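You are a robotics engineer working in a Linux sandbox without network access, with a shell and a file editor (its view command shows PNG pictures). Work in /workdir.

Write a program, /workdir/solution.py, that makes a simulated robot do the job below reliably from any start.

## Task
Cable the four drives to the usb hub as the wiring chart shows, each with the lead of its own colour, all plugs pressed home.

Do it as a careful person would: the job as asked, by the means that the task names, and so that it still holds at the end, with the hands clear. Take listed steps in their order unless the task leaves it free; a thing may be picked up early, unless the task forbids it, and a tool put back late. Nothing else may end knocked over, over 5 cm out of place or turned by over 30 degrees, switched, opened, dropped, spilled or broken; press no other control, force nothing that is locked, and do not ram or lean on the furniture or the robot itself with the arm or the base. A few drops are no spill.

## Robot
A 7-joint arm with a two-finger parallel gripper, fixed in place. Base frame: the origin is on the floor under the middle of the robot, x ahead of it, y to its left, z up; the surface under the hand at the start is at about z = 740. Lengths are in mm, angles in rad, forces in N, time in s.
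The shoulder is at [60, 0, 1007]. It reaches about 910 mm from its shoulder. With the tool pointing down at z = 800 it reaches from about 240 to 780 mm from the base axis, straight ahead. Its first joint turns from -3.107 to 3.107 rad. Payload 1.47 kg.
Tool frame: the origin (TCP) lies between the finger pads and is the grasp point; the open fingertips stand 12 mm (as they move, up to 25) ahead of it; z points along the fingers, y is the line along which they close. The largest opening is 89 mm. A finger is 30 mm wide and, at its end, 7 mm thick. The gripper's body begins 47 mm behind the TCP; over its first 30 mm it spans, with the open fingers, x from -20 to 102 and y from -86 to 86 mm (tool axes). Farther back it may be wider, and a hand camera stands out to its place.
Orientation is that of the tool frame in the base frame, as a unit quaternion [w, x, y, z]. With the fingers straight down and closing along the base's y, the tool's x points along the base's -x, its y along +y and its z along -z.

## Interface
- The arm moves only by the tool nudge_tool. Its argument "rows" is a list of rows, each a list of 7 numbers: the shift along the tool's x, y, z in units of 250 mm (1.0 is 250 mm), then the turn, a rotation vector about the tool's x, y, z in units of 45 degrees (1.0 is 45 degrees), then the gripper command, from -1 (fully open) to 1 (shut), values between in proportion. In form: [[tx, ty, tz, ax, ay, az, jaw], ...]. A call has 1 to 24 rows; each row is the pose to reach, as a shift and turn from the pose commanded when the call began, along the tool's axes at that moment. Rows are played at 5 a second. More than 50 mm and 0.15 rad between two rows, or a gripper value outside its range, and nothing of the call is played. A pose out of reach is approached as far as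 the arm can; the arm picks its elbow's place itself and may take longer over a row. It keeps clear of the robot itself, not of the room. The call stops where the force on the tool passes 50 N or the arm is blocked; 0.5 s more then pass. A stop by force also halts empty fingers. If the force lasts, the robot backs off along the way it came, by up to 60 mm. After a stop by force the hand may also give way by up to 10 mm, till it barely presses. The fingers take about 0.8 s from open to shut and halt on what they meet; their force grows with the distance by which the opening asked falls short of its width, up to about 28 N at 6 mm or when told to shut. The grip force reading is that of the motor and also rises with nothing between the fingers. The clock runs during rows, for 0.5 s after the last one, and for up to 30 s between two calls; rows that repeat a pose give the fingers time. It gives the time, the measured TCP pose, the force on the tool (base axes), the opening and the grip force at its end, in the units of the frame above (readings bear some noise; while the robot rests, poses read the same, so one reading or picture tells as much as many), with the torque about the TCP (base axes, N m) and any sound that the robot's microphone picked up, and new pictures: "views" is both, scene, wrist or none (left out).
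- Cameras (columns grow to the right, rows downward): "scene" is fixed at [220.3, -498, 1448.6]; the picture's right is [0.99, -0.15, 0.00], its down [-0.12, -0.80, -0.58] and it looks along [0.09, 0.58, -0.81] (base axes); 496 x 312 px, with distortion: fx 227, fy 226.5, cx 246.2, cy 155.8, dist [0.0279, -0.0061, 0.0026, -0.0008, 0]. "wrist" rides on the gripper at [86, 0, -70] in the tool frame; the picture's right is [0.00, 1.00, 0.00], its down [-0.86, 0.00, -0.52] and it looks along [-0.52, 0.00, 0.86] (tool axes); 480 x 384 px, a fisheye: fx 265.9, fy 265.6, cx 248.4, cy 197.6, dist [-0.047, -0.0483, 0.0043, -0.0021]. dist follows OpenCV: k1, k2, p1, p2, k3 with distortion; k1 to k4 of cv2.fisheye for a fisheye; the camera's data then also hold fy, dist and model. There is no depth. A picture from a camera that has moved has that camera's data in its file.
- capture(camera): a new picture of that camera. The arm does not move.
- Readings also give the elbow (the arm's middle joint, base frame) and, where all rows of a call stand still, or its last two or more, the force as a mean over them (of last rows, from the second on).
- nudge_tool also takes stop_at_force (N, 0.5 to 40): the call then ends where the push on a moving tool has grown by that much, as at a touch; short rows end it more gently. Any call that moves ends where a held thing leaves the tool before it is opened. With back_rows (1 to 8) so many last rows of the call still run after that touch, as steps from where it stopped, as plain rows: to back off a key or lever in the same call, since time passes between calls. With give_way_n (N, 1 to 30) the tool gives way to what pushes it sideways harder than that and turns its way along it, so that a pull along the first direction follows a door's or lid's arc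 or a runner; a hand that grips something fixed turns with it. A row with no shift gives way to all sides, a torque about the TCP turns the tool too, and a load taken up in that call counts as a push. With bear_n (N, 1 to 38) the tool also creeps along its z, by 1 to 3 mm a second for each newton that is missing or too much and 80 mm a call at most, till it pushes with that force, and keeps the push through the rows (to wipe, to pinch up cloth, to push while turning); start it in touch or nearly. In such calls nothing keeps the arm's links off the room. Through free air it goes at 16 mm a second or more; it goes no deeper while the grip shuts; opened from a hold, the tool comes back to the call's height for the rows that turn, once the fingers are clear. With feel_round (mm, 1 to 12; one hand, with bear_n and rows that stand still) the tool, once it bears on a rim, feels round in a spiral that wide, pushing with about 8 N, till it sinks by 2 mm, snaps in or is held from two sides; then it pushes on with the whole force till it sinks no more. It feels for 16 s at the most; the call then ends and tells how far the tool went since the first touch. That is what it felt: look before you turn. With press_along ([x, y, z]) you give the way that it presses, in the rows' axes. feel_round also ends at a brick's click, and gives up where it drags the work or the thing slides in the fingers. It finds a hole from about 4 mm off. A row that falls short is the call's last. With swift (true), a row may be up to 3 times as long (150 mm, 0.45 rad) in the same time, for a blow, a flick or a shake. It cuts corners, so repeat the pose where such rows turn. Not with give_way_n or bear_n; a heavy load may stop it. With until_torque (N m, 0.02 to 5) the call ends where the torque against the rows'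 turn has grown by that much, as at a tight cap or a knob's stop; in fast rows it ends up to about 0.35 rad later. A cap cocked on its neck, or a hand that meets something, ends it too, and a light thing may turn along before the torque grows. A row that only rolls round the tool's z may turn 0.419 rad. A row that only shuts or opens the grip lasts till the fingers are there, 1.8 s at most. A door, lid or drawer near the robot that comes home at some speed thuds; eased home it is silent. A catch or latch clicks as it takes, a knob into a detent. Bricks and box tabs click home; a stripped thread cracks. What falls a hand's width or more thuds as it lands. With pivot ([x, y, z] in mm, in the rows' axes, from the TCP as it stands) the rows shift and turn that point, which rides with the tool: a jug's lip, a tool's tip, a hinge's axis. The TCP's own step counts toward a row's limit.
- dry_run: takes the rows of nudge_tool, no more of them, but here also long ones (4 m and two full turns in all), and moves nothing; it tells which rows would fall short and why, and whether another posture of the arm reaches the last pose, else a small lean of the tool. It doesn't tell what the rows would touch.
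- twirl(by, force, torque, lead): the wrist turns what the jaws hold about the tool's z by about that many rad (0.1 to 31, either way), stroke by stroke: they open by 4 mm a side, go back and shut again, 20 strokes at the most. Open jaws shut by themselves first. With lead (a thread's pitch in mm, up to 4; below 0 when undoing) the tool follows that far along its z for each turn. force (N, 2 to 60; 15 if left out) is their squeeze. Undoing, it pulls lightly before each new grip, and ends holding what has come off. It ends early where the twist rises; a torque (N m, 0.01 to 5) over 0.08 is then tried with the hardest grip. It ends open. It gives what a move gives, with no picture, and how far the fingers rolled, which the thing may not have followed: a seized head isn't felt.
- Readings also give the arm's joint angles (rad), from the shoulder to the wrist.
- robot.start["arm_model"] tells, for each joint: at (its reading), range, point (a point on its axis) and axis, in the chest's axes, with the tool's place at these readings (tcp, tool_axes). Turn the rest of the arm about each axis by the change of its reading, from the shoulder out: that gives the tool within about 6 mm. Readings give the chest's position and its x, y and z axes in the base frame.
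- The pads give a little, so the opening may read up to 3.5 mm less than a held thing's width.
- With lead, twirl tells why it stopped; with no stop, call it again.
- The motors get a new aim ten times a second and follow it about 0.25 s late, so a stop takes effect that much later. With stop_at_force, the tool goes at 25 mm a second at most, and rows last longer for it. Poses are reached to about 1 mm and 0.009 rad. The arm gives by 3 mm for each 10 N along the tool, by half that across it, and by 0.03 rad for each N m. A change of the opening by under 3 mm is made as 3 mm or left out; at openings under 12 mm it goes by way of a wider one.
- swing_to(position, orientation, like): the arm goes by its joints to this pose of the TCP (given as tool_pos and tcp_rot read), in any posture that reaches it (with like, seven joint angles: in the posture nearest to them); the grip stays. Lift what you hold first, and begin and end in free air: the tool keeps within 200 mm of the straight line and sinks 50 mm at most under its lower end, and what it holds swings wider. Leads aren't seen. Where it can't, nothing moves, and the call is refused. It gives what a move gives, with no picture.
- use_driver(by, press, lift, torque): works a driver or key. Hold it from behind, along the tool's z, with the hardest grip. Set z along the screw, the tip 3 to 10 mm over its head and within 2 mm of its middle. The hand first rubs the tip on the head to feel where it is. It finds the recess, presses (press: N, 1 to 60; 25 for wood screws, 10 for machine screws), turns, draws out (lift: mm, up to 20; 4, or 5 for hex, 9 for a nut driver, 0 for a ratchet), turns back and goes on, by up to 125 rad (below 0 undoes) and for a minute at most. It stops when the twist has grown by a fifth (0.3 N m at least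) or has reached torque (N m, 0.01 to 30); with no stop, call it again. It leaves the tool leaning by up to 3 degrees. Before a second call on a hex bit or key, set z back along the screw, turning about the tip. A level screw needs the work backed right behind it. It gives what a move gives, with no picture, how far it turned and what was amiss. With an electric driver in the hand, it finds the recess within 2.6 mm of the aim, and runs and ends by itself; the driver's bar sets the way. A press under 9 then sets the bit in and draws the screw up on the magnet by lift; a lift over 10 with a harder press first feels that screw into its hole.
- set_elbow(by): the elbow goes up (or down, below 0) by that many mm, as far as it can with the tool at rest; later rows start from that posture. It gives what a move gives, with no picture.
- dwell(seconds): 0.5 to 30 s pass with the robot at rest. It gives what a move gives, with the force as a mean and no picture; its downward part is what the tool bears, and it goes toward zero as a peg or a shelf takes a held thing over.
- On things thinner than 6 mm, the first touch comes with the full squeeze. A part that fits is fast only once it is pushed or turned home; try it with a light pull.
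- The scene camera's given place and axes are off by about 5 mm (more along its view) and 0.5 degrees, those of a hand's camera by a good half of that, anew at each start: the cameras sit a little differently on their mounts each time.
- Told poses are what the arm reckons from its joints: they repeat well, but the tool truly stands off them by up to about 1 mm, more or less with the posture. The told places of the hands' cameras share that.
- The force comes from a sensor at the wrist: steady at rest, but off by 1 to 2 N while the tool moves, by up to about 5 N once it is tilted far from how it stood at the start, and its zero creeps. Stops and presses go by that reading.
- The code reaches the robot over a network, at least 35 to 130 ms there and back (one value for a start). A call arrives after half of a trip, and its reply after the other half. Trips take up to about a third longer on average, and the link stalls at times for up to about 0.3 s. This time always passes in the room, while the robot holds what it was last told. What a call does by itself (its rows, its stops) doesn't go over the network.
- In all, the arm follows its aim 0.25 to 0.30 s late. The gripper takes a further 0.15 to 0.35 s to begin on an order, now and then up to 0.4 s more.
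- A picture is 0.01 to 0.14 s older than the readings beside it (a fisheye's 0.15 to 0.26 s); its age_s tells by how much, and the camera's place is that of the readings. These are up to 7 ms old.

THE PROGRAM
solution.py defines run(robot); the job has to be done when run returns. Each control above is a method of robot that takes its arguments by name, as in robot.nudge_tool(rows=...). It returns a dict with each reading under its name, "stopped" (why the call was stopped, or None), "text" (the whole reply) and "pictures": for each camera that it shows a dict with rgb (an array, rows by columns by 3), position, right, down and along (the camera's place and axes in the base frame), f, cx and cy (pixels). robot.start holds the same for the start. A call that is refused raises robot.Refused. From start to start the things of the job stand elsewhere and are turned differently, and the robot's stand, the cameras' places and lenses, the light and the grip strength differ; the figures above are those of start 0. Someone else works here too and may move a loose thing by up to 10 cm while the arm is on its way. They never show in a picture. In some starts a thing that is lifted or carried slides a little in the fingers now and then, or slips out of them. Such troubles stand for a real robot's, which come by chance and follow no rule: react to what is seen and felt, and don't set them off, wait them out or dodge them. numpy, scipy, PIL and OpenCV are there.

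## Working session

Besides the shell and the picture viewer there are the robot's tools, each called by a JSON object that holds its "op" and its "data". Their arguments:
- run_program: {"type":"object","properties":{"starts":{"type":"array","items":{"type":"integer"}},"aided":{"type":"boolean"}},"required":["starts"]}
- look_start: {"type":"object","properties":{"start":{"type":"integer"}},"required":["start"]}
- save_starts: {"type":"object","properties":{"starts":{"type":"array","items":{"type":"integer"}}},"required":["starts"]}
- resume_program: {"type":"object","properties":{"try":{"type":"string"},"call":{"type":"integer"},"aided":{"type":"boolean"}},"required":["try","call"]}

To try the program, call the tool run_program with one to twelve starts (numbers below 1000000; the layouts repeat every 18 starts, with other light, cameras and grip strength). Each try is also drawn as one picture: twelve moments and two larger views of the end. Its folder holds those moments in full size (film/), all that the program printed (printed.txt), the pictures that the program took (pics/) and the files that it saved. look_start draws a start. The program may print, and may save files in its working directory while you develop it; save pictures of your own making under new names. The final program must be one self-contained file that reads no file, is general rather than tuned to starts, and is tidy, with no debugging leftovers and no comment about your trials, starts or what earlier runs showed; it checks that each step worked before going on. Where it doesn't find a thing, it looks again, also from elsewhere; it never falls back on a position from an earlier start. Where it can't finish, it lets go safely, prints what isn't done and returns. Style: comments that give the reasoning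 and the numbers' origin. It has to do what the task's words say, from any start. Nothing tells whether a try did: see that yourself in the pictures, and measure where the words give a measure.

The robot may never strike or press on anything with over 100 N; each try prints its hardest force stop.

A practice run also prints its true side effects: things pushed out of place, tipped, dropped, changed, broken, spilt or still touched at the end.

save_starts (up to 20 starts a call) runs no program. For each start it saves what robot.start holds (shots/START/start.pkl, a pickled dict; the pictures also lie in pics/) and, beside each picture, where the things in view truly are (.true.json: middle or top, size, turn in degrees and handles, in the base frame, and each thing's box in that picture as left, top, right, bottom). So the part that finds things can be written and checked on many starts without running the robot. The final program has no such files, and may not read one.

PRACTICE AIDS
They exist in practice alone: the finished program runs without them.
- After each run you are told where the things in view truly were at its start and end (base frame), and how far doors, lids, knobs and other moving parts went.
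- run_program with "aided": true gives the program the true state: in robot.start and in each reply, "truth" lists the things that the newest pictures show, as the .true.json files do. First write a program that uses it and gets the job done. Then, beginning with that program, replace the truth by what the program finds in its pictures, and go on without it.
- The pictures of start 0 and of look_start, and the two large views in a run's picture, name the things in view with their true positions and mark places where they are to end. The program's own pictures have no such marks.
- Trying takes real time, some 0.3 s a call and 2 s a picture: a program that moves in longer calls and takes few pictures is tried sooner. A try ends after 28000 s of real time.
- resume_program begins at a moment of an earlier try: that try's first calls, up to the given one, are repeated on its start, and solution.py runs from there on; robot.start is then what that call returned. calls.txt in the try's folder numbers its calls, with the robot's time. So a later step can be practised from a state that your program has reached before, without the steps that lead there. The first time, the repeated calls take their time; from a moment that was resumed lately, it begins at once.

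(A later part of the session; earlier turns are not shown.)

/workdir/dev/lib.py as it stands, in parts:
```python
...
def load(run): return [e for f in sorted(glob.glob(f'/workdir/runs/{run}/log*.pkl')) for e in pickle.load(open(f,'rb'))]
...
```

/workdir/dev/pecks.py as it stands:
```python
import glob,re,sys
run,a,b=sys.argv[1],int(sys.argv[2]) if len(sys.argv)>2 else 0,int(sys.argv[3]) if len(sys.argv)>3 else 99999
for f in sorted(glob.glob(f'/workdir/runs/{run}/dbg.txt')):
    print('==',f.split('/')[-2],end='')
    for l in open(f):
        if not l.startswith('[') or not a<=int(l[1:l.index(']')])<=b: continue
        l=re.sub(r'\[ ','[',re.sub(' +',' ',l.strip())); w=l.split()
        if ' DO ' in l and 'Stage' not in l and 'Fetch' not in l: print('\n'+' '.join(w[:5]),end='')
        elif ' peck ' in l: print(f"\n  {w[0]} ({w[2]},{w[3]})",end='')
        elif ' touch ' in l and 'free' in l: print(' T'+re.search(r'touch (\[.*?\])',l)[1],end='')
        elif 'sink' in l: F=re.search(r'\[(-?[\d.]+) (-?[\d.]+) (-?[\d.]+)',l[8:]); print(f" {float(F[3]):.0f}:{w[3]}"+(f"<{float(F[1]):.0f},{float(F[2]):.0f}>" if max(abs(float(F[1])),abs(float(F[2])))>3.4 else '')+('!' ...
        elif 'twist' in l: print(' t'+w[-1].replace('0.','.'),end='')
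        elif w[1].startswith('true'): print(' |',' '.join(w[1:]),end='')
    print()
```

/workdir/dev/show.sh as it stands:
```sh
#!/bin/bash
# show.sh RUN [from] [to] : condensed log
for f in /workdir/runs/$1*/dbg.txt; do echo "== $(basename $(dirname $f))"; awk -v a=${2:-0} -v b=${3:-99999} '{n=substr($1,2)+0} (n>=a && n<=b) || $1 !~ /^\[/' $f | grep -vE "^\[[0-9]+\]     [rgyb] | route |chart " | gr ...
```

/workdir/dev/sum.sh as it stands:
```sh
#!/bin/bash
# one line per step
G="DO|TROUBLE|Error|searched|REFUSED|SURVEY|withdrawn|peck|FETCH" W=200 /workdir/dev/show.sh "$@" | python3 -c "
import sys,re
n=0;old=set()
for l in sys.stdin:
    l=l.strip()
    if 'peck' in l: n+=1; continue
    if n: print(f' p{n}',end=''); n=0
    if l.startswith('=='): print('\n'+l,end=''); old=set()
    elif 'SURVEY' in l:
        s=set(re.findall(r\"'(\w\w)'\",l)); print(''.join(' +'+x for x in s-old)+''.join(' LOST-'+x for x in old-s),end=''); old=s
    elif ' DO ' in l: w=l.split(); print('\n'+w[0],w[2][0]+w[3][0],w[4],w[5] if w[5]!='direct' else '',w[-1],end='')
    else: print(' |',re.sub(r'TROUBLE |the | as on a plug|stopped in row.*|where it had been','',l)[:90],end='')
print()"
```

{"op": "run_program", "data": {"starts": [28,20,21,22,25,31,35,27]}}

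```text
start 28: the program ran to its end; ended at 1225 s after 696 calls; force stops 0; side effects: none; picture: runs/030_start28/film.png
truly, at the start (base frame, mm): red usb lead middle [355.0, 356.0, 743.0]; red usb plug middle [238.0, 253.0, 744.0], turned -44.0 degrees; red usb plug middle [452.0, 477.0, 744.0], turned -44.0 degrees; yellow usb lead middle [118.0, 633.0, 743.0]; yellow usb plug middle [34.0, 502.0, 744.0], turned -37.0 degrees; yellow usb plug middle [222.0, 749.0, 744.0], turned -37.0 degrees; green usb lead middle [196.0, 565.0, 743.0]; green usb plug middle [75.0, 467.0, 744.0], turned -56.0 degrees; green usb plug middle [331.0, 643.0, 744.0], turned -56.0 degrees; blue usb lead middle [422.0, 311.0, 743.0]; blue usb plug middle [321.0, 194.0, 744.0], turned -36.0 degrees; blue usb plug middle [504.0, 443.0, 744.0], turned -36.0 degrees; drive bank middle [298.0, 479.0, 785.0], turned -47.0 degrees; usb hub middle [186.0, 393.0, 764.0], turned -55.0 degrees; power pack middle [509.0, 297.0, 753.0], turned 49.0 degrees; wiring chart middle [434.0, 738.0, 873.0], turned -45.0 degrees
truly, at the end (base frame, mm): red usb lead middle [240.0, 424.0, 859.0]; red usb plug middle [231.0, 503.0, 843.0], turned -135.0 degrees; red usb plug middle [195.0, 373.0, 801.0], turned 36.0 degrees; yellow usb lead middle [199.0, 497.0, 870.0]; yellow usb plug middle [147.0, 443.0, 801.0], turned -144.0 degrees; yellow usb plug middle [260.0, 473.0, 843.0], turned -137.0 degrees; green usb lead middle [227.0, 409.0, 875.0]; green usb plug middle [289.0, 442.0, 844.0], turned 42.0 degrees; green usb plug middle [219.0, 339.0, 801.0], turned -145.0 degrees; blue usb lead middle [252.0, 427.0, 849.0]; blue usb plug middle [318.0, 412.0, 843.0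], turned 44.0 degrees; blue usb plug middle [171.0, 408.0, 801.0], turned 33.0 degrees; drive bank middle [298.0, 479.0, 785.0], turned -47.0 degrees; usb hub middle [186.0, 393.0, 764.0], turned -55.0 degrees; wiring chart middle [434.0, 738.0, 873.0], turned -45.0 degrees; power pack middle [509.0, 297.0, 753.0], turned 49.0 degrees
truly, parts that move: brown card box left front ear turns from 90 (shut) to 0 (open) degrees: -0 at the start, -0 to -0 on the way, -0 at the end; brown card box left side turns from 90 (shut) to 0 (open) degrees: 0 at the start, 0 to 0 on the way, 0 at the end; brown card box left back ear turns from 90 (shut) to 0 (open) degrees: 0 at the start, 0 to 0 on the way, 0 at the end; brown card box left lid wing turns from 90 (shut) to 0 (open) degrees: 0 at the start, 0 to 0 on the way, 0 at the end; brown card box inner wall turns from 90 (shut) to 0 (open) degrees: 0 at the start, 0 to 0 on the way, 0 at the end; brown card box wall top turns from 90 (shut) to 0 (open) degrees: -0 at the start, -0 to -0 on the way, -0 at the end; brown card box front wall turns from 90 (shut) to 0 (open) degrees: -0 at the start, -0 to -0 on the way, -0 at the end
All eight plugs are home.
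real 1541 cpu 93

start 20: the program ran to its end; ended at 1297 s after 752 calls; force stops 0; side effects: none; picture: runs/030_start20/film.png
truly, at the start (base frame, mm): red usb lead middle [344.0, 356.0, 743.0]; red usb plug middle [222.0, 259.0, 744.0], turned -47.0 degrees; red usb plug middle [448.0, 471.0, 744.0], turned -47.0 degrees; yellow usb lead middle [70.0, 617.0, 743.0]; yellow usb plug middle [-17.0, 488.0, 744.0], turned -38.0 degrees; yellow usb plug middle [176.0, 731.0, 744.0], turned -38.0 degrees; green usb lead middle [171.0, 561.0, 743.0]; green usb plug middle [68.0, 445.0, 744.0], turned -46.0 degrees; green usb plug middle [292.0, 659.0, 744.0], turned -46.0 degrees; blue usb lead middle [384.0, 304.0, 743.0]; blue usb plug middle [281.0, 188.0, 744.0], turned -37.0 degrees; blue usb plug middle [468.0, 435.0, 744.0], turned -37.0 degrees; drive bank middle [291.0, 504.0, 785.0], turned -45.0 degrees; usb hub middle [194.0, 397.0, 764.0], turned -43.0 degrees; power pack middle [509.0, 297.0, 753.0], turned 49.0 degrees; wiring chart middle [460.0, 689.0, 873.0], turned -46.0 degrees
truly, at the end (base frame, mm): red usb lead middle [236.0, 434.0, 871.0]; red usb plug middle [222.0, 523.0, 843.0], turned -132.0 degrees; red usb plug middle [206.0, 379.0, 801.0], turned 48.0 degrees; yellow usb lead middle [187.0, 504.0, 864.0]; yellow usb plug middle [144.0, 437.0, 801.0], turned -131.0 degrees; yellow usb plug middle [252.0, 494.0, 843.0], turned -134.0 degrees; green usb lead middle [239.0, 416.0, 896.0]; green usb plug middle [282.0, 465.0, 843.0], turned 48.0 degrees; green usb plug middle [237.0, 351.0, 801.0], turned -132.0 degrees; blue usb lead middle [257.0, 431.0, 855.0]; blue usb plug middle [313.0, 436.0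, 843.0], turned 46.0 degrees; blue usb plug middle [175.0, 408.0, 801.0], turned 46.0 degrees; drive bank middle [289.0, 503.0, 785.0], turned -43.0 degrees; usb hub middle [194.0, 397.0, 764.0], turned -43.0 degrees; wiring chart middle [460.0, 689.0, 873.0], turned -46.0 degrees; power pack middle [509.0, 297.0, 753.0], turned 49.0 degrees
truly, parts that move: brown card box left front ear turns from 90 (shut) to 0 (open) degrees: -0 at the start, -0 to -0 on the way, -0 at the end; door lever turns from 0 (shut) to 40 (open) degrees: -0 at the start, -0 to -0 on the way, -0 at the end; brown card box left side turns from 90 (shut) to 0 (open) degrees: 0 at the start, 0 to 0 on the way, 0 at the end; brown card box left back ear turns from 90 (shut) to 0 (open) degrees: 0 at the start, 0 to 0 on the way, 0 at the end; brown card box left lid wing turns from 90 (shut) to 0 (open) degrees: 0 at the start, 0 to 0 on the way, 0 at the end; brown card box wall top turns from 90 (shut) to 0 (open) degrees: -0 at the start, -0 to -0 on the way, -0 at the end; brown card box inner wall turns from 90 (shut) to 0 (open) degrees: 0 at the start, 0 to 0 on the way, 0 at the end; brown card box front wall turns from 90 (shut) to 0 (open) degrees: -0 at the start, -0 to -0 on the way, -0 at the end
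Trying again: the green lead was not lifted (stopped in row 5: the force on the tool changed by as much as was asked; the commanded pose now lies on the row's line, as far along as the tool got).
All eight plugs are home.
real 1595 cpu 97

start 21: the program ran to its end; ended at 1192 s after 701 calls; force stops 0; side effects: none; picture: runs/030_start21/film.png
truly, at the start (base frame, mm): red usb lead middle [529.0, 327.0, 743.0]; red usb plug middle [410.0, 226.0, 744.0], turned -45.0 degrees; red usb plug middle [629.0, 446.0, 744.0], turned -45.0 degrees; yellow usb lead middle [270.0, 560.0, 743.0]; yellow usb plug middle [175.0, 436.0, 744.0], turned -42.0 degrees; yellow usb plug middle [383.0, 666.0, 744.0], turned -42.0 degrees; green usb lead middle [308.0, 531.0, 743.0]; green usb plug middle [206.0, 413.0, 744.0], turned -46.0 degrees; green usb plug middle [428.0, 630.0, 744.0], turned -46.0 degrees; blue usb lead middle [578.0, 272.0, 743.0]; blue usb plug middle [445.0, 193.0, 744.0], turned -55.0 degrees; blue usb plug middle [698.0, 371.0, 744.0], turned -55.0 degrees; brown card box left front ear middle [620.0, 87.0, 741.0], turned to -0.0 degrees (shut 90.0, open 0.0); brown card box inner wall middle [670.0, -30.0, 741.0], turned to 0.0 degrees (shut 90.0, open 0.0); brown card box wall top middle [687.0, -13.0, 741.0], turned to -0.0 degrees (shut 90.0, open 0.0); brown card box front wall middle [705.0, 5.0, 741.0], turned to -0.0 degrees (shut 90.0, open 0.0)
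truly, at the end (base frame, mm): red usb lead middle [390.0, 417.0, 862.0]; red usb plug middle [394.0, 488.0, 843.0], turned -137.0 degrees; red usb plug middle [365.0, 354.0, 801.0], turned 39.0 degrees; yellow usb lead middle [367.0, 483.0, 874.0]; yellow usb plug middle [314.0, 422.0, 802.0], turned -142.0 degrees; yellow usb plug middle [421.0, 457.0, 843.0], turned -139.0 degrees; green usb lead middle [438.0, 371.0, 894.0]; green usb plug middle [450.0, 425.0, 843.0], turned -140.0 degrees; green usb plug middle [391.0, 321.0, 801.0], turned -143.0 degrees; blue usb lead middle [424.0, 400.0, 857.0]; blue usb plug middle [478.0, 393.0, 843.0], turned 41.0 degrees; blue usb plug middle [339.0, 388.0, 801.0], turned 38.0 degrees; usb hub middle [356.0, 373.0, 764.0], turned -52.0 degrees; drive bank middle [460.0, 462.0, 785.0], turned -49.0 degrees
truly, parts that move: brown card box left front ear turns from 90 (shut) to 0 (open) degrees: -0 at the start, -0 to -0 on the way, -0 at the end; brown card box inner wall turns from 90 (shut) to 0 (open) degrees: 0 at the start, 0 to 0 on the way, 0 at the end; brown card box wall top turns from 90 (shut) to 0 (open) degrees: -0 at the start, -0 to -0 on the way, -0 at the end; brown card box front wall turns from 90 (shut) to 0 (open) degrees: -0 at the start, -0 to -0 on the way, -0 at the end; brown card box left side turns from 90 (shut) to 0 (open) degrees: 0 at the start, 0 to 0 on the way, 0 at the end; brown card box left back ear turns from 90 (shut) to 0 (open) degrees: 0 at the start, 0 to 0 on the way, 0 at the end; brown card box left lid wing turns from 90 (shut) to 0 (open) degrees: 0 at the start, 0 to 0 on the way, 0 at the end
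Trying again: a move ended early (stopped in row 1: the held thing left the tool; the commanded pose is now the measured one).
All eight plugs are home.
real 1611 cpu 94

start 22: the program ran to its end; ended at 3587 s after 2157 calls; force stops 0; side effects: none; picture: runs/030_start22/film.png
truly, at the start (base frame, mm): red usb lead middle [438.0, -68.0, 743.0]; red usb plug middle [284.0, -46.0, 744.0], turned -94.0 degrees; red usb plug middle [594.0, -66.0, 744.0], turned -94.0 degrees; yellow usb lead middle [452.0, 276.0, 743.0]; yellow usb plug middle [302.0, 235.0, 744.0], turned -79.0 degrees; yellow usb plug middle [607.0, 292.0, 744.0], turned -79.0 degrees; green usb lead middle [430.0, 204.0, 743.0]; green usb plug middle [275.0, 198.0, 744.0], turned -92.0 degrees; blue usb lead middle [510.0, -155.0, 743.0]; blue usb plug middle [357.0, -129.0, 744.0], turned -95.0 degrees; blue usb plug middle [665.0, -157.0, 744.0], turned -95.0 degrees; power pack middle [520.0, -250.0, 753.0], turned 4.0 degrees; brown card box left side middle [447.0, -327.0, 741.0], turned to 0.0 degrees (shut 90.0, open 0.0); brown card box left front ear middle [349.0, -327.0, 741.0], turned to -0.0 degrees (shut 90.0, open 0.0); usb hub middle [375.0, 60.0, 764.0], turned -94.0 degrees; drive bank middle [510.0, 66.0, 785.0], turned -88.0 degrees
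truly, at the end (base frame, mm): red usb lead middle [407.0, 85.0, 871.0]; red usb plug middle [476.0, 127.0, 843.0], turned -176.0 degrees; red usb plug middle [339.0, 76.0, 801.0], turned -26.0 degrees; yellow usb lead middle [438.0, 140.0, 866.0]; yellow usb plug middle [378.0, 151.0, 802.0], turned 152.0 degrees; yellow usb plug middle [478.0, 85.0, 843.0], turned -177.0 degrees; green usb lead middle [289.0, -24.0, 816.0]; green usb plug middle [296.0, -61.0, 748.0], turned -109.0 degrees; green usb plug middle [319.0, 39.0, 802.0], turned 152.0 degrees; blue usb lead middle [433.0, 54.0, 848.0]; blue usb plug middle [480.0, 1.0, 844.0], turned 2.0 degrees; blue usb plug middle [359.0, 113.0, 801.0], turned -30.0 degrees; brown card box left front ear middle [349.0, -327.0, 741.0], turned to -0.0 degrees (shut 90.0, open 0.0); power pack middle [520.0, -250.0, 753.0], turned 4.0 degrees; brown card box left side middle [447.0, -327.0, 741.0], turned to 0.0 degrees (shut 90.0, open 0.0); usb hub middle [353.0, 92.0, 764.0], turned -118.0 degrees
truly, parts that move: brown card box left side turns from 90 (shut) to 0 (open) degrees: 0 at the start, 0 to 0 on the way, 0 at the end; brown card box left front ear turns from 90 (shut) to 0 (open) degrees: -0 at the start, -0 to -0 on the way, -0 at the end; door lever turns from 0 (shut) to 40 (open) degrees: -0 at the start, -0 to -0 on the way, -0 at the end; brown card box left back ear turns from 90 (shut) to 0 (open) degrees: 0 at the start, 0 to 0 on the way, 0 at the end; brown card box left lid wing turns from 90 (shut) to 0 (open) degrees: 0 at the start, 0 to 0 on the way, 0 at the end; brown card box wall top turns from 90 (shut) to 0 (open) degrees: -0 at the start, -0 to -0 on the way, -0 at the end; brown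 card box inner wall turns from 90 (shut) to 0 (open) degrees: 0 at the start, 0 to 0 on the way, 0 at the end; brown card box front wall turns from 90 (shut) to 0 (open) degrees: -0 at the start, -0 to -0 on the way, -0 at the end
e commanded pose is now the measured one).
Trying again: the green plug did not go home.
Trying again: the green plug did not go home.
A view was left out: a pose is out of reach.
Trying again: a move ended early (stopped in row 10: the held thing left the tool; the commanded pose is now the measured one).
Trying again: a move ended early (stopped in row 6: the force on the tool changed by as much as was asked; the commanded pose now lies on the row's line, as far along as the tool got).
A view was left out: a pose is out of reach.
A view was left out: a pose is out of reach.
Trying again: the green lead cannot be taken.
Trying again: the green lead cannot be taken.
A view was left out: a pose is out of reach.
Trying again: the green plug was not where it had been seen.
A view was left out: a pose is out of reach.
Trying again: the green lead cannot be taken.
A view was left out: a pose is out of reach.
Trying again: the green plug was not where it had been seen.
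A view was left out: a pose is out of reach.
Trying again: the green lead cannot be taken.
A view was left out: a pose is out of reach.
Trying again: the green plug was not where it had been seen.
A view was left out: a pose is out of reach.
Trying again: the green lead cannot be taken.
A view was left out: a pose is out of reach.
Trying again: the green plug was not where it had been seen.
A view was left out: a pose is out of reach.
Trying again: the green lead cannot be taken.
A view was left out: a pose is out of reach.
Trying again: the green plug was not where it had been seen.
A view was left out: a pose is out of reach.
Trying again: the green lead cannot be taken.
A view was left out: a pose is out of reach.
Trying again: the green plug was not where it had been seen.
A view was left out: a pose is out of reach.
Trying again: the green lead cannot be taken.
Trying again: the green lead cannot be taken.
A view was left out: a pose is out of reach.
Trying again: the green plug was not where it had been seen.
A view was left out: a pose is out of reach.
Trying again: the green lead cannot be taken.
A view was left out: a pose is out of reach.
Trying again: the green plug was not where it had been seen.
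A view was left out: a pose is out of reach.
Trying again: the green lead cannot be taken.
A view was left out: a pose is out of reach.
Trying again: the green plug was not where it had been seen.
A view was left out: a pose is out of reach.
Not done: green lead to the bank.
real 4776 cpu 242

start 25: the program ran to its end; ended at 1714 s after 1040 calls; force stops 0; side effects: none; picture: runs/030_start25/film.png
truly, at the start (base frame, mm): red usb lead middle [447.0, -150.0, 743.0]; red usb plug middle [311.0, -82.0, 744.0], turned -108.0 degrees; red usb plug middle [596.0, -174.0, 744.0], turned -95.0 degrees; yellow usb lead middle [436.0, 247.0, 743.0]; yellow usb plug middle [280.0, 242.0, 744.0], turned -93.0 degrees; yellow usb plug middle [590.0, 228.0, 744.0], turned -93.0 degrees; green usb lead middle [419.0, 150.0, 744.0]; green usb plug middle [277.0, 108.0, 744.0], turned -69.0 degrees; green usb plug middle [576.0, 153.0, 744.0], turned -83.0 degrees; blue usb lead middle [450.0, -138.0, 744.0]; blue usb plug middle [295.0, -131.0, 744.0], turned -88.0 degrees; blue usb plug middle [605.0, -121.0, 744.0], turned -89.0 degrees; drive bank middle [511.0, 36.0, 785.0], turned -92.0 degrees; usb hub middle [379.0, 47.0, 764.0], turned -93.0 degrees; wiring chart middle [758.0, 84.0, 873.0], turned -92.0 degrees
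truly, at the end (base frame, mm): red usb lead middle [430.0, 71.0, 833.0]; red usb plug middle [482.0, 101.0, 843.0], turned 179.0 degrees; red usb plug middle [373.0, 27.0, 801.0], turned -2.0 degrees; yellow usb lead middle [455.0, 123.0, 855.0]; yellow usb plug middle [378.0, 111.0, 801.0], turned 179.0 degrees; yellow usb plug middle [479.0, 60.0, 844.0], turned 178.0 degrees; green usb lead middle [431.0, -18.0, 894.0]; green usb plug middle [479.0, 17.0, 844.0], turned 179.0 degrees; green usb plug middle [371.0, -15.0, 801.0], turned -1.0 degrees; blue usb lead middle [427.0, 9.0, 894.0]; blue usb plug middle [477.0, -25.0, 843.0], turned 177.0 degrees; blue usb plug middle [376.0, 68.0, 801.0], turned 175.0 degrees; door lever middle [89.0, 572.0, 1021.0], turned to -0.0 degrees (shut 0.0, open 40.0); usb hub middle [379.0, 47.0, 764.0], turned -93.0 degrees; drive bank middle [511.0, 36.0, 785.0], turned -92.0 degrees
truly, parts that move: brown card box left back ear turns from 90 (shut) to 0 (open) degrees: 0 at the start, 0 to 0 on the way, 0 at the end; brown card box left side turns from 90 (shut) to 0 (open) degrees: 0 at the start, 0 to 0 on the way, 0 at the end; brown card box left front ear turns from 90 (shut) to 0 (open) degrees: -0 at the start, -0 to -0 on the way, -0 at the end; door lever turns from 0 (shut) to 40 (open) degrees: -0 at the start, -0 to -0 on the way, -0 at the end; brown card box wall top turns from 90 (shut) to 0 (open) degrees: -0 at the start, -0 to -0 on the way, -0 at the end; brown card box front wall turns from 90 (shut) to 0 (open) degrees: -0 at the start, -0 to -0 on the way, -0 at the end; brown card box left lid wing turns from 90 (shut) to 0 (open) degrees: 0 at the start, 0 to 0 on the way, 0 at the end; brown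 card box inner wall turns from 90 (shut) to 0 (open) degrees: 0 at the start, 0 to 0 on the way, 0 at the end
Trying again: a move ended early (stopped in row 4: the held thing left the tool; the commanded pose is now the measured one).
Trying again: a move ended early (stopped in row 3: the held thing left the tool; the commanded pose is now the measured one).
Trying again: a move ended early (stopped in row 4: the held thing left the tool; the commanded pose is now the measured one).
All eight plugs are home.
real 2139 cpu 117

start 31: the program ran to its end; ended at 1256 s after 725 calls; force stops 1, the hardest at 50 N; side effects: none; picture: runs/030_start31/film.png
truly, at the start (base frame, mm): red usb lead middle [433.0, -103.0, 743.0]; red usb plug middle [278.0, -90.0, 744.0], turned -90.0 degrees; red usb plug middle [588.0, -91.0, 744.0], turned -90.0 degrees; yellow usb lead middle [456.0, 275.0, 743.0]; yellow usb plug middle [303.0, 302.0, 744.0], turned -105.0 degrees; yellow usb plug middle [602.0, 223.0, 744.0], turned -105.0 degrees; green usb lead middle [469.0, 218.0, 743.0]; green usb plug middle [315.0, 242.0, 744.0], turned -103.0 degrees; green usb plug middle [617.0, 170.0, 744.0], turned -103.0 degrees; blue usb lead middle [440.0, -166.0, 743.0]; blue usb plug middle [286.0, -149.0, 744.0], turned -92.0 degrees; blue usb plug middle [596.0, -158.0, 744.0], turned -92.0 degrees; door lever middle [89.0, 572.0, 1021.0], turned to -0.0 degrees (shut 0.0, open 40.0); usb hub middle [376.0, 55.0, 764.0], turned -93.0 degrees; drive bank middle [515.0, 41.0, 785.0], turned -99.0 degrees
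truly, at the end (base frame, mm): red usb lead middle [413.0, 93.0, 888.0]; red usb plug middle [494.0, 110.0, 843.0], turned 171.0 degrees; red usb plug middle [370.0, 34.0, 801.0], turned 179.0 degrees; yellow usb lead middle [450.0, 84.0, 856.0]; yellow usb plug middle [488.0, 67.0, 844.0], turned 171.0 degrees; yellow usb plug middle [375.0, 118.0, 801.0], turned 175.0 degrees; green usb lead middle [436.0, -27.0, 866.0]; green usb plug middle [480.0, 26.0, 843.0], turned 169.0 degrees; green usb plug middle [369.0, -9.0, 801.0], turned -2.0 degrees; blue usb lead middle [430.0, 57.0, 894.0]; blue usb plug middle [473.0, -16.0, 843.0], turned -10.0 degrees; blue usb plug middle [373.0, 76.0, 801.0], turned 176.0 degrees; usb hub middle [376.0, 55.0, 764.0], turned -93.0 degrees; door lever middle [89.0, 572.0, 1021.0], turned to -0.0 degrees (shut 0.0, open 40.0); drive bank middle [515.0, 41.0, 785.0], turned -99.0 degrees
truly, parts that move: door lever turns from 0 (shut) to 40 (open) degrees: -0 at the start, -0 to -0 on the way, -0 at the end; brown card box left side turns from 90 (shut) to 0 (open) degrees: 0 at the start, 0 to 0 on the way, 0 at the end; brown card box left front ear turns from 90 (shut) to 0 (open) degrees: -0 at the start, -0 to -0 on the way, -0 at the end; brown card box left back ear turns from 90 (shut) to 0 (open) degrees: 0 at the start, 0 to 0 on the way, 0 at the end; brown card box left lid wing turns from 90 (shut) to 0 (open) degrees: 0 at the start, 0 to 0 on the way, 0 at the end
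All eight plugs are home.
real 1559 cpu 91

start 35: the program ran to its end; ended at 1306 s after 773 calls; force stops 0; side effects: none; picture: runs/030_start35/film.png
truly, at the start (base frame, mm): red usb lead middle [472.0, 355.0, 743.0]; red usb plug middle [353.0, 253.0, 744.0], turned -45.0 degrees; red usb plug middle [572.0, 473.0, 744.0], turned -45.0 degrees; yellow usb lead middle [268.0, 621.0, 743.0]; yellow usb plug middle [159.0, 509.0, 744.0], turned -49.0 degrees; yellow usb plug middle [393.0, 713.0, 744.0], turned -49.0 degrees; green usb lead middle [278.0, 538.0, 743.0]; green usb plug middle [190.0, 410.0, 744.0], turned -39.0 degrees; green usb plug middle [386.0, 650.0, 744.0], turned -39.0 degrees; blue usb lead middle [525.0, 316.0, 743.0]; blue usb plug middle [399.0, 225.0, 744.0], turned -50.0 degrees; blue usb plug middle [635.0, 426.0, 744.0], turned -50.0 degrees; brown card box left front ear middle [584.0, 122.0, 741.0], turned to -0.0 degrees (shut 90.0, open 0.0); brown card box inner wall middle [634.0, 5.0, 741.0], turned to 0.0 degrees (shut 90.0, open 0.0); brown card box wall top middle [652.0, 22.0, 741.0], turned to -0.0 degrees (shut 90.0, open 0.0); brown card box front wall middle [669.0, 40.0, 741.0], turned to -0.0 degrees (shut 90.0, open 0.0)
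truly, at the end (base frame, mm): red usb lead middle [372.0, 434.0, 866.0]; red usb plug middle [356.0, 523.0, 843.0], turned -133.0 degrees; red usb plug middle [340.0, 382.0, 801.0], turned 47.0 degrees; yellow usb lead middle [325.0, 509.0, 870.0]; yellow usb plug middle [280.0, 441.0, 801.0], turned -132.0 degrees; yellow usb plug middle [385.0, 494.0, 843.0], turned -135.0 degrees; green usb lead middle [395.0, 405.0, 845.0]; green usb plug middle [371.0, 355.0, 801.0], turned 48.0 degrees; green usb plug middle [415.0, 464.0, 843.0], turned -134.0 degrees; blue usb lead middle [395.0, 428.0, 849.0]; blue usb plug middle [445.0, 434.0, 843.0], turned 45.0 degrees; blue usb plug middle [309.0, 412.0, 801.0], turned 46.0 degrees; drive bank middle [423.0, 501.0, 785.0], turned -45.0 degrees; usb hub middle [328.0, 400.0, 764.0], turned -44.0 degrees; wiring chart middle [642.0, 670.0, 873.0], turned -48.0 degrees; power pack middle [650.0, 297.0, 753.0], turned 49.0 degrees
truly, parts that move: brown card box left front ear turns from 90 (shut) to 0 (open) degrees: -0 at the start, -0 to -0 on the way, -0 at the end; brown card box inner wall turns from 90 (shut) to 0 (open) degrees: 0 at the start, 0 to 0 on the way, 0 at the end; brown card box wall top turns from 90 (shut) to 0 (open) degrees: -0 at the start, -0 to -0 on the way, -0 at the end; brown card box front wall turns from 90 (shut) to 0 (open) degrees: -0 at the start, -0 to -0 on the way, -0 at the end; brown card box left side turns from 90 (shut) to 0 (open) degrees: 0 at the start, 0 to 0 on the way, 0 at the end; door lever turns from 0 (shut) to 40 (open) degrees: -0 at the start, -0 to -0 on the way, -0 at the end; brown card box left back ear turns from 90 (shut) to 0 (open) degrees: 0 at the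 start, 0 to 0 on the way, 0 at the end; brown card box left lid wing turns from 90 (shut) to 0 (open) degrees: 0 at the start, 0 to 0 on the way, 0 at the end
All eight plugs are home.
real 1634 cpu 94

start 27: the program ran to its end; ended at 1293 s after 757 calls; force stops 1, the hardest at 50 N; side effects: none; picture: runs/030_start27/film.png
truly, at the start (base frame, mm): red usb lead middle [379.0, 324.0, 743.0]; red usb plug middle [258.0, 226.0, 744.0], turned -46.0 degrees; red usb plug middle [482.0, 440.0, 744.0], turned -46.0 degrees; yellow usb lead middle [141.0, 593.0, 743.0]; yellow usb plug middle [63.0, 458.0, 744.0], turned -35.0 degrees; yellow usb plug middle [240.0, 713.0, 744.0], turned -35.0 degrees; green usb lead middle [194.0, 535.0, 743.0]; green usb plug middle [94.0, 416.0, 744.0], turned -45.0 degrees; green usb plug middle [312.0, 636.0, 744.0], turned -45.0 degrees; blue usb lead middle [424.0, 294.0, 743.0]; blue usb plug middle [295.0, 208.0, 744.0], turned -52.0 degrees; blue usb plug middle [538.0, 401.0, 744.0], turned -52.0 degrees; drive bank middle [315.0, 467.0, 785.0], turned -43.0 degrees; usb hub middle [215.0, 372.0, 764.0], turned -46.0 degrees; power pack middle [544.0, 262.0, 753.0], turned 49.0 degrees; brown card box left side middle [547.0, 156.0, 741.0], turned to 0.0 degrees (shut 90.0, open 0.0)
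truly, at the end (base frame, mm): red usb lead middle [261.0, 410.0, 855.0]; red usb plug middle [247.0, 487.0, 843.0], turned -133.0 degrees; red usb plug middle [226.0, 354.0, 801.0], turned 45.0 degrees; yellow usb lead middle [219.0, 485.0, 868.0]; yellow usb plug middle [169.0, 416.0, 802.0], turned -136.0 degrees; yellow usb plug middle [278.0, 459.0, 844.0], turned -133.0 degrees; green usb lead middle [271.0, 378.0, 902.0]; green usb plug middle [308.0, 429.0, 843.0], turned 48.0 degrees; green usb plug middle [255.0, 323.0, 801.0], turned -137.0 degrees; blue usb lead middle [257.0, 427.0, 846.0]; blue usb plug middle [339.0, 400.0, 843.0], turned 46.0 degrees; blue usb plug middle [196.0, 384.0, 801.0], turned 42.0 degrees; drive bank middle [315.0, 467.0, 785.0], turned -43.0 degrees; usb hub middle [215.0, 372.0, 764.0], turned -46.0 degrees; wiring chart middle [480.0, 711.0, 873.0], turned -52.0 degrees; power pack middle [544.0, 262.0, 753.0], turned 49.0 degrees
truly, parts that move: brown card box left side turns from 90 (shut) to 0 (open) degrees: 0 at the start, 0 to 0 on the way, 0 at the end; brown card box left front ear turns from 90 (shut) to 0 (open) degrees: -0 at the start, -0 to -0 on the way, -0 at the end; brown card box left back ear turns from 90 (shut) to 0 (open) degrees: 0 at the start, 0 to 0 on the way, 0 at the end; brown card box left lid wing turns from 90 (shut) to 0 (open) degrees: 0 at the start, 0 to 0 on the way, 0 at the end; brown card box inner wall turns from 90 (shut) to 0 (open) degrees: 0 at the start, 0 to 0 on the way, 0 at the end; brown card box wall top turns from 90 (shut) to 0 (open) degrees: -0 at the start, -0 to -0 on the way, -0 at the end
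Trying again: the blue lead was not lifted (stopped in row 8: the held thing left the tool; the commanded pose is now the measured one).
Trying again: the red lead was not lifted (stopped in row 7: the held thing left the tool; the commanded pose is now the measured one).
All eight plugs are home.
real 1555 cpu 111
```

```bash
cd /workdir; cp -r src /tmp/src_030; cp -r src /workdir/src_030; dev/sum.sh 030 | cut -c1-200 | head -150; grep -h SHORT runs/030*/dbg.txt | cut -c1-330 | head
```

```text
== 030_start20
[63] bh N58/4a0  -1 p1 +bh
[135] bb N45/4a0  1 p1 +bb
[194] yb N52/4a0  1 p1 +yb
[270] yh N30/18a0  -1 p1 +yh
[322] rS B0/4a0  0
[365] rh N58/4a0  -1 p1 +rh
[444] rb N52/4a0  -1 p1 +rb
[513] gS B15/4b0  0 | [543] green lead was not lifted (
[564] gS B15/4a0  0
[609] gh N52/4a0  1 p1 +gh
[688] gb N30/18a0  1 p1 +gb
== 030_start21
[64] bh N58/4a0  -1 p1 +bh
[139] bb N45/4a0  1 p1 +bb
[194] yb N52/4a0  1 p1 +yb
[266] yh N30/18a0  -1 p1 +yh
[315] gh N45/4a0  1 | [339] a move ended early (
[361] gh N52/4a0  1 p1 +gh
[437] gb N38/20a0  -1 p1 +gb
[502] rS B15/4a0  0
[544] rh N58/4a0  -1 p1 +rh
[630] rb N58/8a0  -1 p1 | [678] withdrawn: held down [0.2 -2.4 -2.6] [-110.7 98. 212.6] +rb
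== 030_start22
[72] bh N58/4a0  -1 p1 +bh
[171] bb N0/4a0  1 p1 +bb
[223] yb N45/4a0  1 | [265] yellow plug slipped: fingers are 4 mm apart
[293] yb N48/8a0  1 | [310] fingers are 15 mm apart, not 6 mm
[330] yb N45/21a0  1 p1 +yb
[412] yh N60/24a0  1 p1 | [481] withdrawn: held down [0.4 0.3 0.6] [-57.7 5.6 157.4] +yh
[503] rS B0/4a0  0
[548] rh N58/4a0  -1 p1 +rh
[628] rb N0/4a0  -1 p1 +rb
[713] gS B30/4b0  0
[757] gh N58/4a0  -1 | [776] green lead was not lifted (
[802] gh N52/4a0  1 p1 +gh
[880] gb N30/18a0  1 p5 | [1054] green plug did not go home
[1085] gb N22/15a0  1 p5 | [1277] green plug did not go home | [1306] inspect a pose is out of reach
[1306] gF - fetch 0 | [1306] FETCH green 7.7 [-124.2 -64.5 25.5] [273.6 -3.1 102. ]
[1346] gS B0/4a0  0 | [1366] a move ended early ( | [1390] searched hub [0.1 0.3 0. ] 11
[1399] gS B15/4a0  0
[1453] gS B0/4a0  0
[1502] gS B-20/4a0  0 | [1535] a move ended early ( | [1560] searched hub [-36.7 -23.5 0. ] 14 | [1560] inspect a pose is out of reach
[1564] gF - fetch 0 | [1564] FETCH green 6.8 [199.5 22.3 25.5] [267.3 -16.5 102. ] | [1600] searched hub [0.2 0.2 0. ] 11 | [1600] inspect a pose is out of reach
[1603] gF - fetch 0 | [1603] green lead cannot be taken
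[1627] gF - fetch 0 | [1627] green lead cannot be taken | [1647] inspect a pose is out of reach
[1650] gS B-20/7a3  0 | [1659] green plug was not  seen | [1684] inspect a pose is out of reach
[1687] gF - fetch 0 | [1687] green lead cannot be taken | [1708] inspect a pose is out of reach
[1711] gS B-20/7a3  0 | [1718] green plug was not  seen | [1741] inspect a pose is out of reach
[1744] gF - fetch 0 | [1744] green lead cannot be taken | [1765] searched hub [-0.2 0.2 0. ] 11 | [1765] inspect a pose is out of reach
[1768] gS B-20/7a3  0 | [1775] green plug was not  seen | [1797] searched hub [0. -0.1 0. ] 7 | [1797] inspect a pose is out of reach
[1800] gF - fetch 0 | [1800] green lead cannot be taken | [1819] searched hub [0.3 0.1 0. ] 11 | [1819] inspect a pose is out of reach
[1822] gS B-20/7a3  0 | [1829] green plug was not  seen | [1851] searched hub [-0.5 0.3 0. ] 11 | [1851] inspect a pose is out of reach
[1854] gF - fetch 0 | [1854] green lead cannot be taken | [1873] searched hub [0.1 -0.6 0. ] 11 | [1873] inspect a pose is out of reach
[1876] gS B-20/7a3  0 | [1883] green plug was not  seen | [1905] inspect a pose is out of reach
[1908] gF - fetch 0 | [1908] green lead cannot be taken | [1930] inspect a pose is out of reach
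[1933] gS B-20/7a3  0 | [1940] green plug was not  seen | [1964] inspect a pose is out of reach
[1967] gF - fetch 0 | [1967] green lead cannot be taken | [1988] searched hub [-0.3 -0.4 0. ] 10
[1988] gF - fetch 0 | [1988] green lead cannot be taken | [2007] inspect a pose is out of reach
[2010] gS B-20/7a3  0 | [2017] green plug was not  seen | [2039] inspect a pose is out of reach
[2042] gF - fetch 0 | [2042] green lead cannot be taken | [2064] inspect a pose is out of reach
[2067] gS B-20/7a3  0 | [2074] green plug was not  seen | [2095] inspect a pose is out of reach
[2098] gF - fetch 0 | [2098] green lead cannot be taken | [2120] inspect a pose is out of reach
[2123] gS B-20/7a3  0 | [2130] green plug was not  seen | [2151] inspect a pose is out of reach
== 030_start25
[70] yb N45/4a0  1 p1 +yb
[156] yh N30/18a0  -1 | [176] a move ended early (
[213] yS B30/7b3  0
[268] yh N38/20a0  -1 p1 +yh
[325] rh N45/4a0  -1 | [346] a move ended early (
[377] rh N52/4a0  -1 p1 +rh
[460] rb N0/4a0  -1 p1 +rb
[522] bh N58/4a0  1 p1 +bh
[636] bb B40/4a0  1 | [656] a move ended early (
[682] bF - fetch 0 | [682] FETCH blue 0.9 [-224.4 -13.7 31.7] [-212.6 0. 102. ]
[720] bb N30/18a3  1 p1 +bb
[785] gS B15/4b0  0
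[830] gh N58/4a0  -1 p1 +gh
[913] gS B0/4a0  0
[965] gb N45/4a0  -1 p1 +gb
== 030_start27
[63] bh N58/4a0  -1 | [82] blue lead was not lifted (
[103] yb N52/4a0  1 p1 +yb
[177] yh N30/18a0  -1 p1 +yh
[231] bh N52/4a0  -1 p1 +bh
[308] bb N45/4a0  1 p1 +bb
[365] rS B0/4a0  0
[407] rh N58/4a0  -1 | [429] red lead was not lifted (
[452] rh N52/4a0  -1 p1 +rh
[529] rb N52/4a0  -1 p1 | [570] withdrawn: held down [2. -2.1 -3.5] [-115.5 104.4 202. ] +rb
[590] gS B15/4a0  0
[631] gh N45/4a0  1 p1 | [690] searched hub [-0.3 0.2 0. ] 11 +gh
[699] gb N30/18a0  1 p1 +gb
== 030_start28
[61] bh N58/4a0  -1 p1 +bh
[131] bb N45/4a0  1 p1 +bb
[203] yb N52/4a0  1 p1 +yb
[273] yh N30/18a0  -1 p1 +yh
[329] rS B0/4a0  0
[370] rh N58/4a0  -1 p1 +rh
[447] rb N52/4a0  -1 p1 +rb
[512] gS B15/4a0  0
[557] gh N52/4a0  1 p1 +gh
[630] gb N38/20a0  1 p1 +gb
== 030_start31
[67] yh N52/4a0  1 p1 +yh
[143] yb N45/4a0  -1 p1 +yb
[205] gb N58/4a0  -1 p1 +gb
[297] gh N15/12b0  1 p1 +gh
[370] bh N45/4a0  1 p1 +bh
[457] bb N45/4a0  1 p1 +bb
[521] rS B0/4a0  0
[568] rh N58/4a0  1 p1 | [649] searched hub [0.4 -0.3 0. ] 11 +rh
[660] rb N45/4a0  -1 p1 +rb
== 030_start35
[67] bh N58/4a0  -1 p1 +bh
[143] bb N15/12a0  1 p1 +bb
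[205] yb N52/4a0  1 p1 +yb
[285] yh N30/18a0  -1 p1 +yh
[339] rS B0/4a0  0
[389] rh N58/4a0  -1 p1 +rh
[465] rb N52/4a0  -1 p1 | [509] withdrawn: held down [1.2 -2.8 -1.8] [-113.9 110.7 193.3] +rb
[530] gS B0/4b0  0
[573] gh N45/4a0  1 p1 +gh
[651] gS B0/4b0  0
[711] gb N52/4a0  1 p1 +gb
[492]   SHORT [ 0.2  1.4 37.9] [ 0.  -0.3  0.1] clock: 854.0 tool_pos: [184.3, 577.3, 937.5] tcp_rot: [0.289, 0.417, 0.85, -0.14] force: [0.0, -0.3, 0.1] ft_torque: [0.04, 0.0, 0.0] finger_gap: 22.0 gripper_force: 0.1 joint angles: [1.559, 1.175, -
[688]   SHORT [ 6.9 18.3 -0.9] [ 1.3 -3.   1.3] clock: 1174.4 tool_pos: [497.9, 196.3, 870.4] tcp_rot: [0.419, 0.575, 0.407, -0.573] force: [1.3, -3.0, 1.3] ft_torque: [0.17, 0.0, -0.34] finger_gap: 22.0 gripper_force: 0.0 joint angles: [0.838, 1.5
[761]   SHORT [20.7 -3.3 11.8] [-0.2  0.2  0.3] clock: 1259.1 tool_pos: [527.9, -33.0, 904.7] tcp_rot: [-0.038, 0.865, -0.065, -0.496] force: [-0.2, 0.2, 0.3] ft_torque: [0.0, -0.06, 0.01] finger_gap: 21.8 gripper_force: 0.0 joint angles: [-0.101, 
[763]   SHORT [ 3.  -0.1 55.4] [ 0.  -0.2  0.2] clock: 1261.2 tool_pos: [524.9, -32.9, 920.0] tcp_rot: [-0.038, 0.865, -0.065, -0.496] force: [0.0, -0.2, 0.2] ft_torque: [0.03, -0.03, -0.03] finger_gap: 21.8 gripper_force: 0.1 joint angles: [-0.126
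```

```bash
cd /workdir; python3 dev/pecks.py '030_start22' 870 1300 | cut -c1-420; G="." W=190 dev/show.sh 030_start22 868 912; grep -E '^\[[0-9]+\]     g |inspected' runs/030_start22/dbg.txt | awk '{n=substr($1,2)+0} n>860 && n<1700' | cut -c1-160
```

```text
== 030_start22
[880] DO green bank N30/18a0
  [904] (0,0) T[-0.5 0.9 3.5] 13:-1.9 t.12 13:-2.1 t-.12 12:-1.9 t-.24 13:-1.7 t.24 14:-1.7 t.36 14:-1.7 t-.36 13:-1.7 t-.48 14:-2.3 t.48 12:-2.1
== 030_start22
[870] SURVEY t 1489.4 hub [374.9 56.9 788.3] -93.8 bank [510.5 65.6 830.3] ['bb', 'bh', 'gh', 'rb', 'rh', 'yb', 'yh']
[880] inspected 2 (0.76, 'dip17 roll-1')
[880] DO green bank N30/18a0 direct -14.9 way 1
[884] close 0.95 dip17 roll-1
[886] close 0.96 dip17 roll-1
[888] close 0.95 dip17 roll-1
[893] close 0.94 dip17 roll-1
[895] gripped 6.1 
[902] elbow [0. 0.1 -0.4 2.2 0.9 1.5 0.6] [-0.4 0.1 0. 2.2 0.8 1.5 0.6]
[904] peck 0 0 9 -0.48 0.48
[907] touch [-0.5 0.9 3.5] free [1.7 1.7 1.9]
[909] 12 sink -1.9 [0.4 -1.2 12.6] 6.1 False
[910] twist 0.12
[912] 12 sink -2.1 [1. -1.2 13.4] 6.1 False
[870]     g [-170.  -57.    7.] h-172 dip13 roll0
[880]   inspected 2 (0.76, 'dip17 roll-1')
[1080]     g [-152.  -47.   14.] h168 dip33 roll-0
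[1085]   inspected 2 (0.78, 'dip33 roll-29')
[1300]     g [-141.  -52.    7.] h144 dip13 roll0
[1306]   inspected 1 (0.79, 'dip6 roll-47')
[1338]     g [240.   1.   4.] h62 dip-0 roll0
[1346]   inspected 2 (0.77, 'dip-1 roll0')
[1390]     g [259.  14.   4.] h51 dip-0 roll0
[1399]   inspected 2 (0.76, 'dip-1 roll0')
[1442]     g [248.  22.   4.] h63 dip-0 roll0
[1453]   inspected 2 (0.81, 'dip-1 roll1')
[1492]     g [260.  18.   4.] h54 dip-0 roll0
[1502]   inspected 2 (0.81, 'dip-0 roll3')
[1560]     g [186.  30.   4.] h151 dip-0 roll0
[1564]   inspected 1 (0.81, 'dip-0 roll51')
[1600]     g [154. -11.   9.] h98 dip-5 roll85
[1603]   inspected 1 (0.72, 'dip0 roll86')
[1647]     g [154. -12.   9.] h98 dip-3 roll87
[1650]   inspected 1 (0.71, 'dip-0 roll87')
[1684]     g [157. -18.   9.] h85 dip-3 roll87
[1687]   inspected 1 (0.73, 'dip-0 roll90')Traceback (most recent call last):
  File "/workdir/dev/pecks.py", line 13, in <module>
    elif w[1].startswith('true'): print(' |',' '.join(w[1:]),end='')
         ~^^^
IndexError: list index out of range
```

```bash
cd /workdir; export OMP_NUM_THREADS=1; cat dev/pics.py; python3 - <<'EOF'
exec(open('/workdir/dev/lib.py').read())
L=load('030_start22'); print([n for n,r in L if 860<int(n)<1670])
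EOF
```

```text
# pics.py scale cols crop RUN:n,n RUN:n ...
exec(open('/workdir/dev/lib.py').read())
sc,cols=float(sys.argv[1]),int(sys.argv[2]); crop=[int(v) for v in sys.argv[3].split(',')] if sys.argv[3]!='-' else None; ims=[]
for spec in sys.argv[4:]:
    run,ns=spec.split(':'); L=load(run)
    for n in ns.split(','):
        a,b=(n.split('-')*2)[:2]
        for k,r in L:
            if int(a)<=int(k)<=int(b):
                im=np.ascontiguousarray(list(r['pictures'].values())[0]['rgb'][:,:,::-1])
                if crop: im=im[crop[1]:crop[3],crop[0]:crop[2]]
                im=cv2.resize(im,None,fx=sc,fy=sc,interpolation=cv2.INTER_CUBIC); cv2.putText(im,run[9:]+':'+k,(5,20),0,0.6,(0,0,255),2); ims.append(im)
mosaic(ims,cols)
['861', '864', '867', '870', '876', '880', '884', '886', '888', '893', '1055', '1063', '1065', '1068', '1070', '1075', '1080', '1083', '1085', '1089', '1091', '1093', '1095', '1097', '1103', '1278', '1285', '1288', '1291', '1293', '1297', '1300', '1306', '1323', '1326', '1329', '1332', '1335', '1338', '1342', '1346', '1349', '1351', '1353', '1359', '1367', '1374', '1377', '1381', '1384', '1387', '1390', '1394', '1399', '1402', '1404', '1406', '1412', '1427', '1430', '1433', '1436', '1439', '1442', '1446', '1453', '1456', '1458', '1460', '1464', '1477', '1480', '1483', '1486', '1489', '1492', '1496', '1502', '1507', '1509', '1511', '1515', '1536', '1543', '1549', '1552', '1554', '1557', '1560', '1564', '1583', '1589', '1592', '1594', '1597', '1600', '1603', '1604', '1609', '1616', '1618', '1621', '1624', '1627', '1628', '1630', '1633', '1640', '1642', '1644', '1647', '1650', '1655', '1657', '1659', '1660', '1667']
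```

```bash
cd /workdir; export OMP_NUM_THREADS=1; sed -i "s/elif w\[1\].startswith/elif len(w)>1 and w[1].startswith/" dev/pecks.py; python3 dev/pecks.py '030_start22' 870 1300 | cut -c1-420; G="close|gripped|hidden|touched" dev/show.sh 030_start22 1085 1115; python3 dev/pics.py 0.8 4 - 030_start22:880,893,1055,1085,1103,1278,1346,1502,1536,1564,1650,1659
```

```text
== 030_start22
[880] DO green bank N30/18a0
  [904] (0,0) T[-0.5 0.9 3.5] 13:-1.9 t.12 13:-2.1 t-.12 12:-1.9 t-.24 13:-1.7 t.24 14:-1.7 t.36 14:-1.7 t-.36 13:-1.7 t-.48 14:-2.3 t.48 12:-2.1
  [935] (2.2,0) T[-0. 0.3 3.4] 12:-2.1 t.12 14:-2.0 t-.12 14:-1.2 21:-0.6 t-.24 16:-1.0 23:-0.6 t-.36 13:-1.1 25:-0.1<-1,-4> 32:0.4<-2,-5> t-.48 13:-1.0 22:-0.2 31:0.5<-2,-4>
  [966] (-2.2,0) T[-0.1 0.2 1.8] 15:-0.3 t.12 12:-0.2 t-.12 14:-0.4 t-.24 12:-0.2 t.24 14:-0.1 t.36 14:-0.2 t-.36 14:-0.1
  [993] (0,-2) T[-0.6 -0.1 1.6] 14:-0.4 t.12 13:1.9 22:2.0 31:2.1 t.24 15:2.1 25:2.2 34:2.1 t.36 15:2.0 25:2.1<-1,-4> 34:2.2<-2,-4> t.48 15:2.0<-1,-4> 25:2.0<-2,-4> 35:2.1<-2,-6>
  [1023] (0,2) T[0.4 0.2 1.7] 15:-0.1 t.12 14:-0.2 t-.12 12:-0.8 t-.24 14:-0.7 t.24 14:-0.3
[1085] DO green bank N22/15a0
  [1115] (0,0) T[0.4 0.3 3.4] 14:-1.6 t.12 14:-1.4 t-.12 13:-1.6 t-.24 13:-1.8 t.24 13:-1.1 24:0.0 32:0.6<2,-5> t.36 12:-0.6 24:0.4 32:0.7<2,-4> t.48 12:-0.7 23:0.5 32:1.7 42:1.9
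  [1153] (2.2,0) T[-0.6 0.3 1.6] 12:-0.3 t.12 12:-0.2 t-.12 14:-0.3 t-.24 14:-0.2 t.24 12:-0.2 t.36 12:-0.1 t-.36 13:-0.2
  [1178] (-2.2,0) T[0.4 -0.6 2.1] 14:-1.2 t.12 15:-1.0 t-.12 12:-1.1 t-.24 12:-1.3 t.24 14:-0.9 t.36 14:-0.8 t-.36 14:1.8 23:1.9 33:2.2 42:2.3 t-.48 16:1.9 26:1.8 34:1.9
  [1214] (0,-2) T[-0.3 -0. 1.4] 12:-0.1 t.12 14:-0.3 t-.12 16:1.9 23:2.1 33:2.5 t-.24 16:2.9 25:3.1 34:3.6<-4,-0> 42:3.9<-6,1> t-.36 15:3.6 24:3.9 33:4.6<-6,1> 41:5.0<-9,3> t-.48 14:5.0 23:5.6 33:5.9<-4,2> 45:6.3<-7,3>
  [1249] (0,2) T[0.3 -0. -9.6] 13:2.9 24:3.1<4,-3> 33:3.0<4,-2> t.12 11:3.2 22:3.2 31:3.2<-0,-4> t.24 10:3.2<-1,-6>
== 030_start22
[1089] close 0.94 dip33 roll-29
[1091] close 0.94 dip33 roll-29
[1093] close 0.95 dip33 roll-29
[1098] close 0.92 dip31 roll-29
[1103] close 0.95 dip31 roll-29
[1105] gripped 6.1 
```

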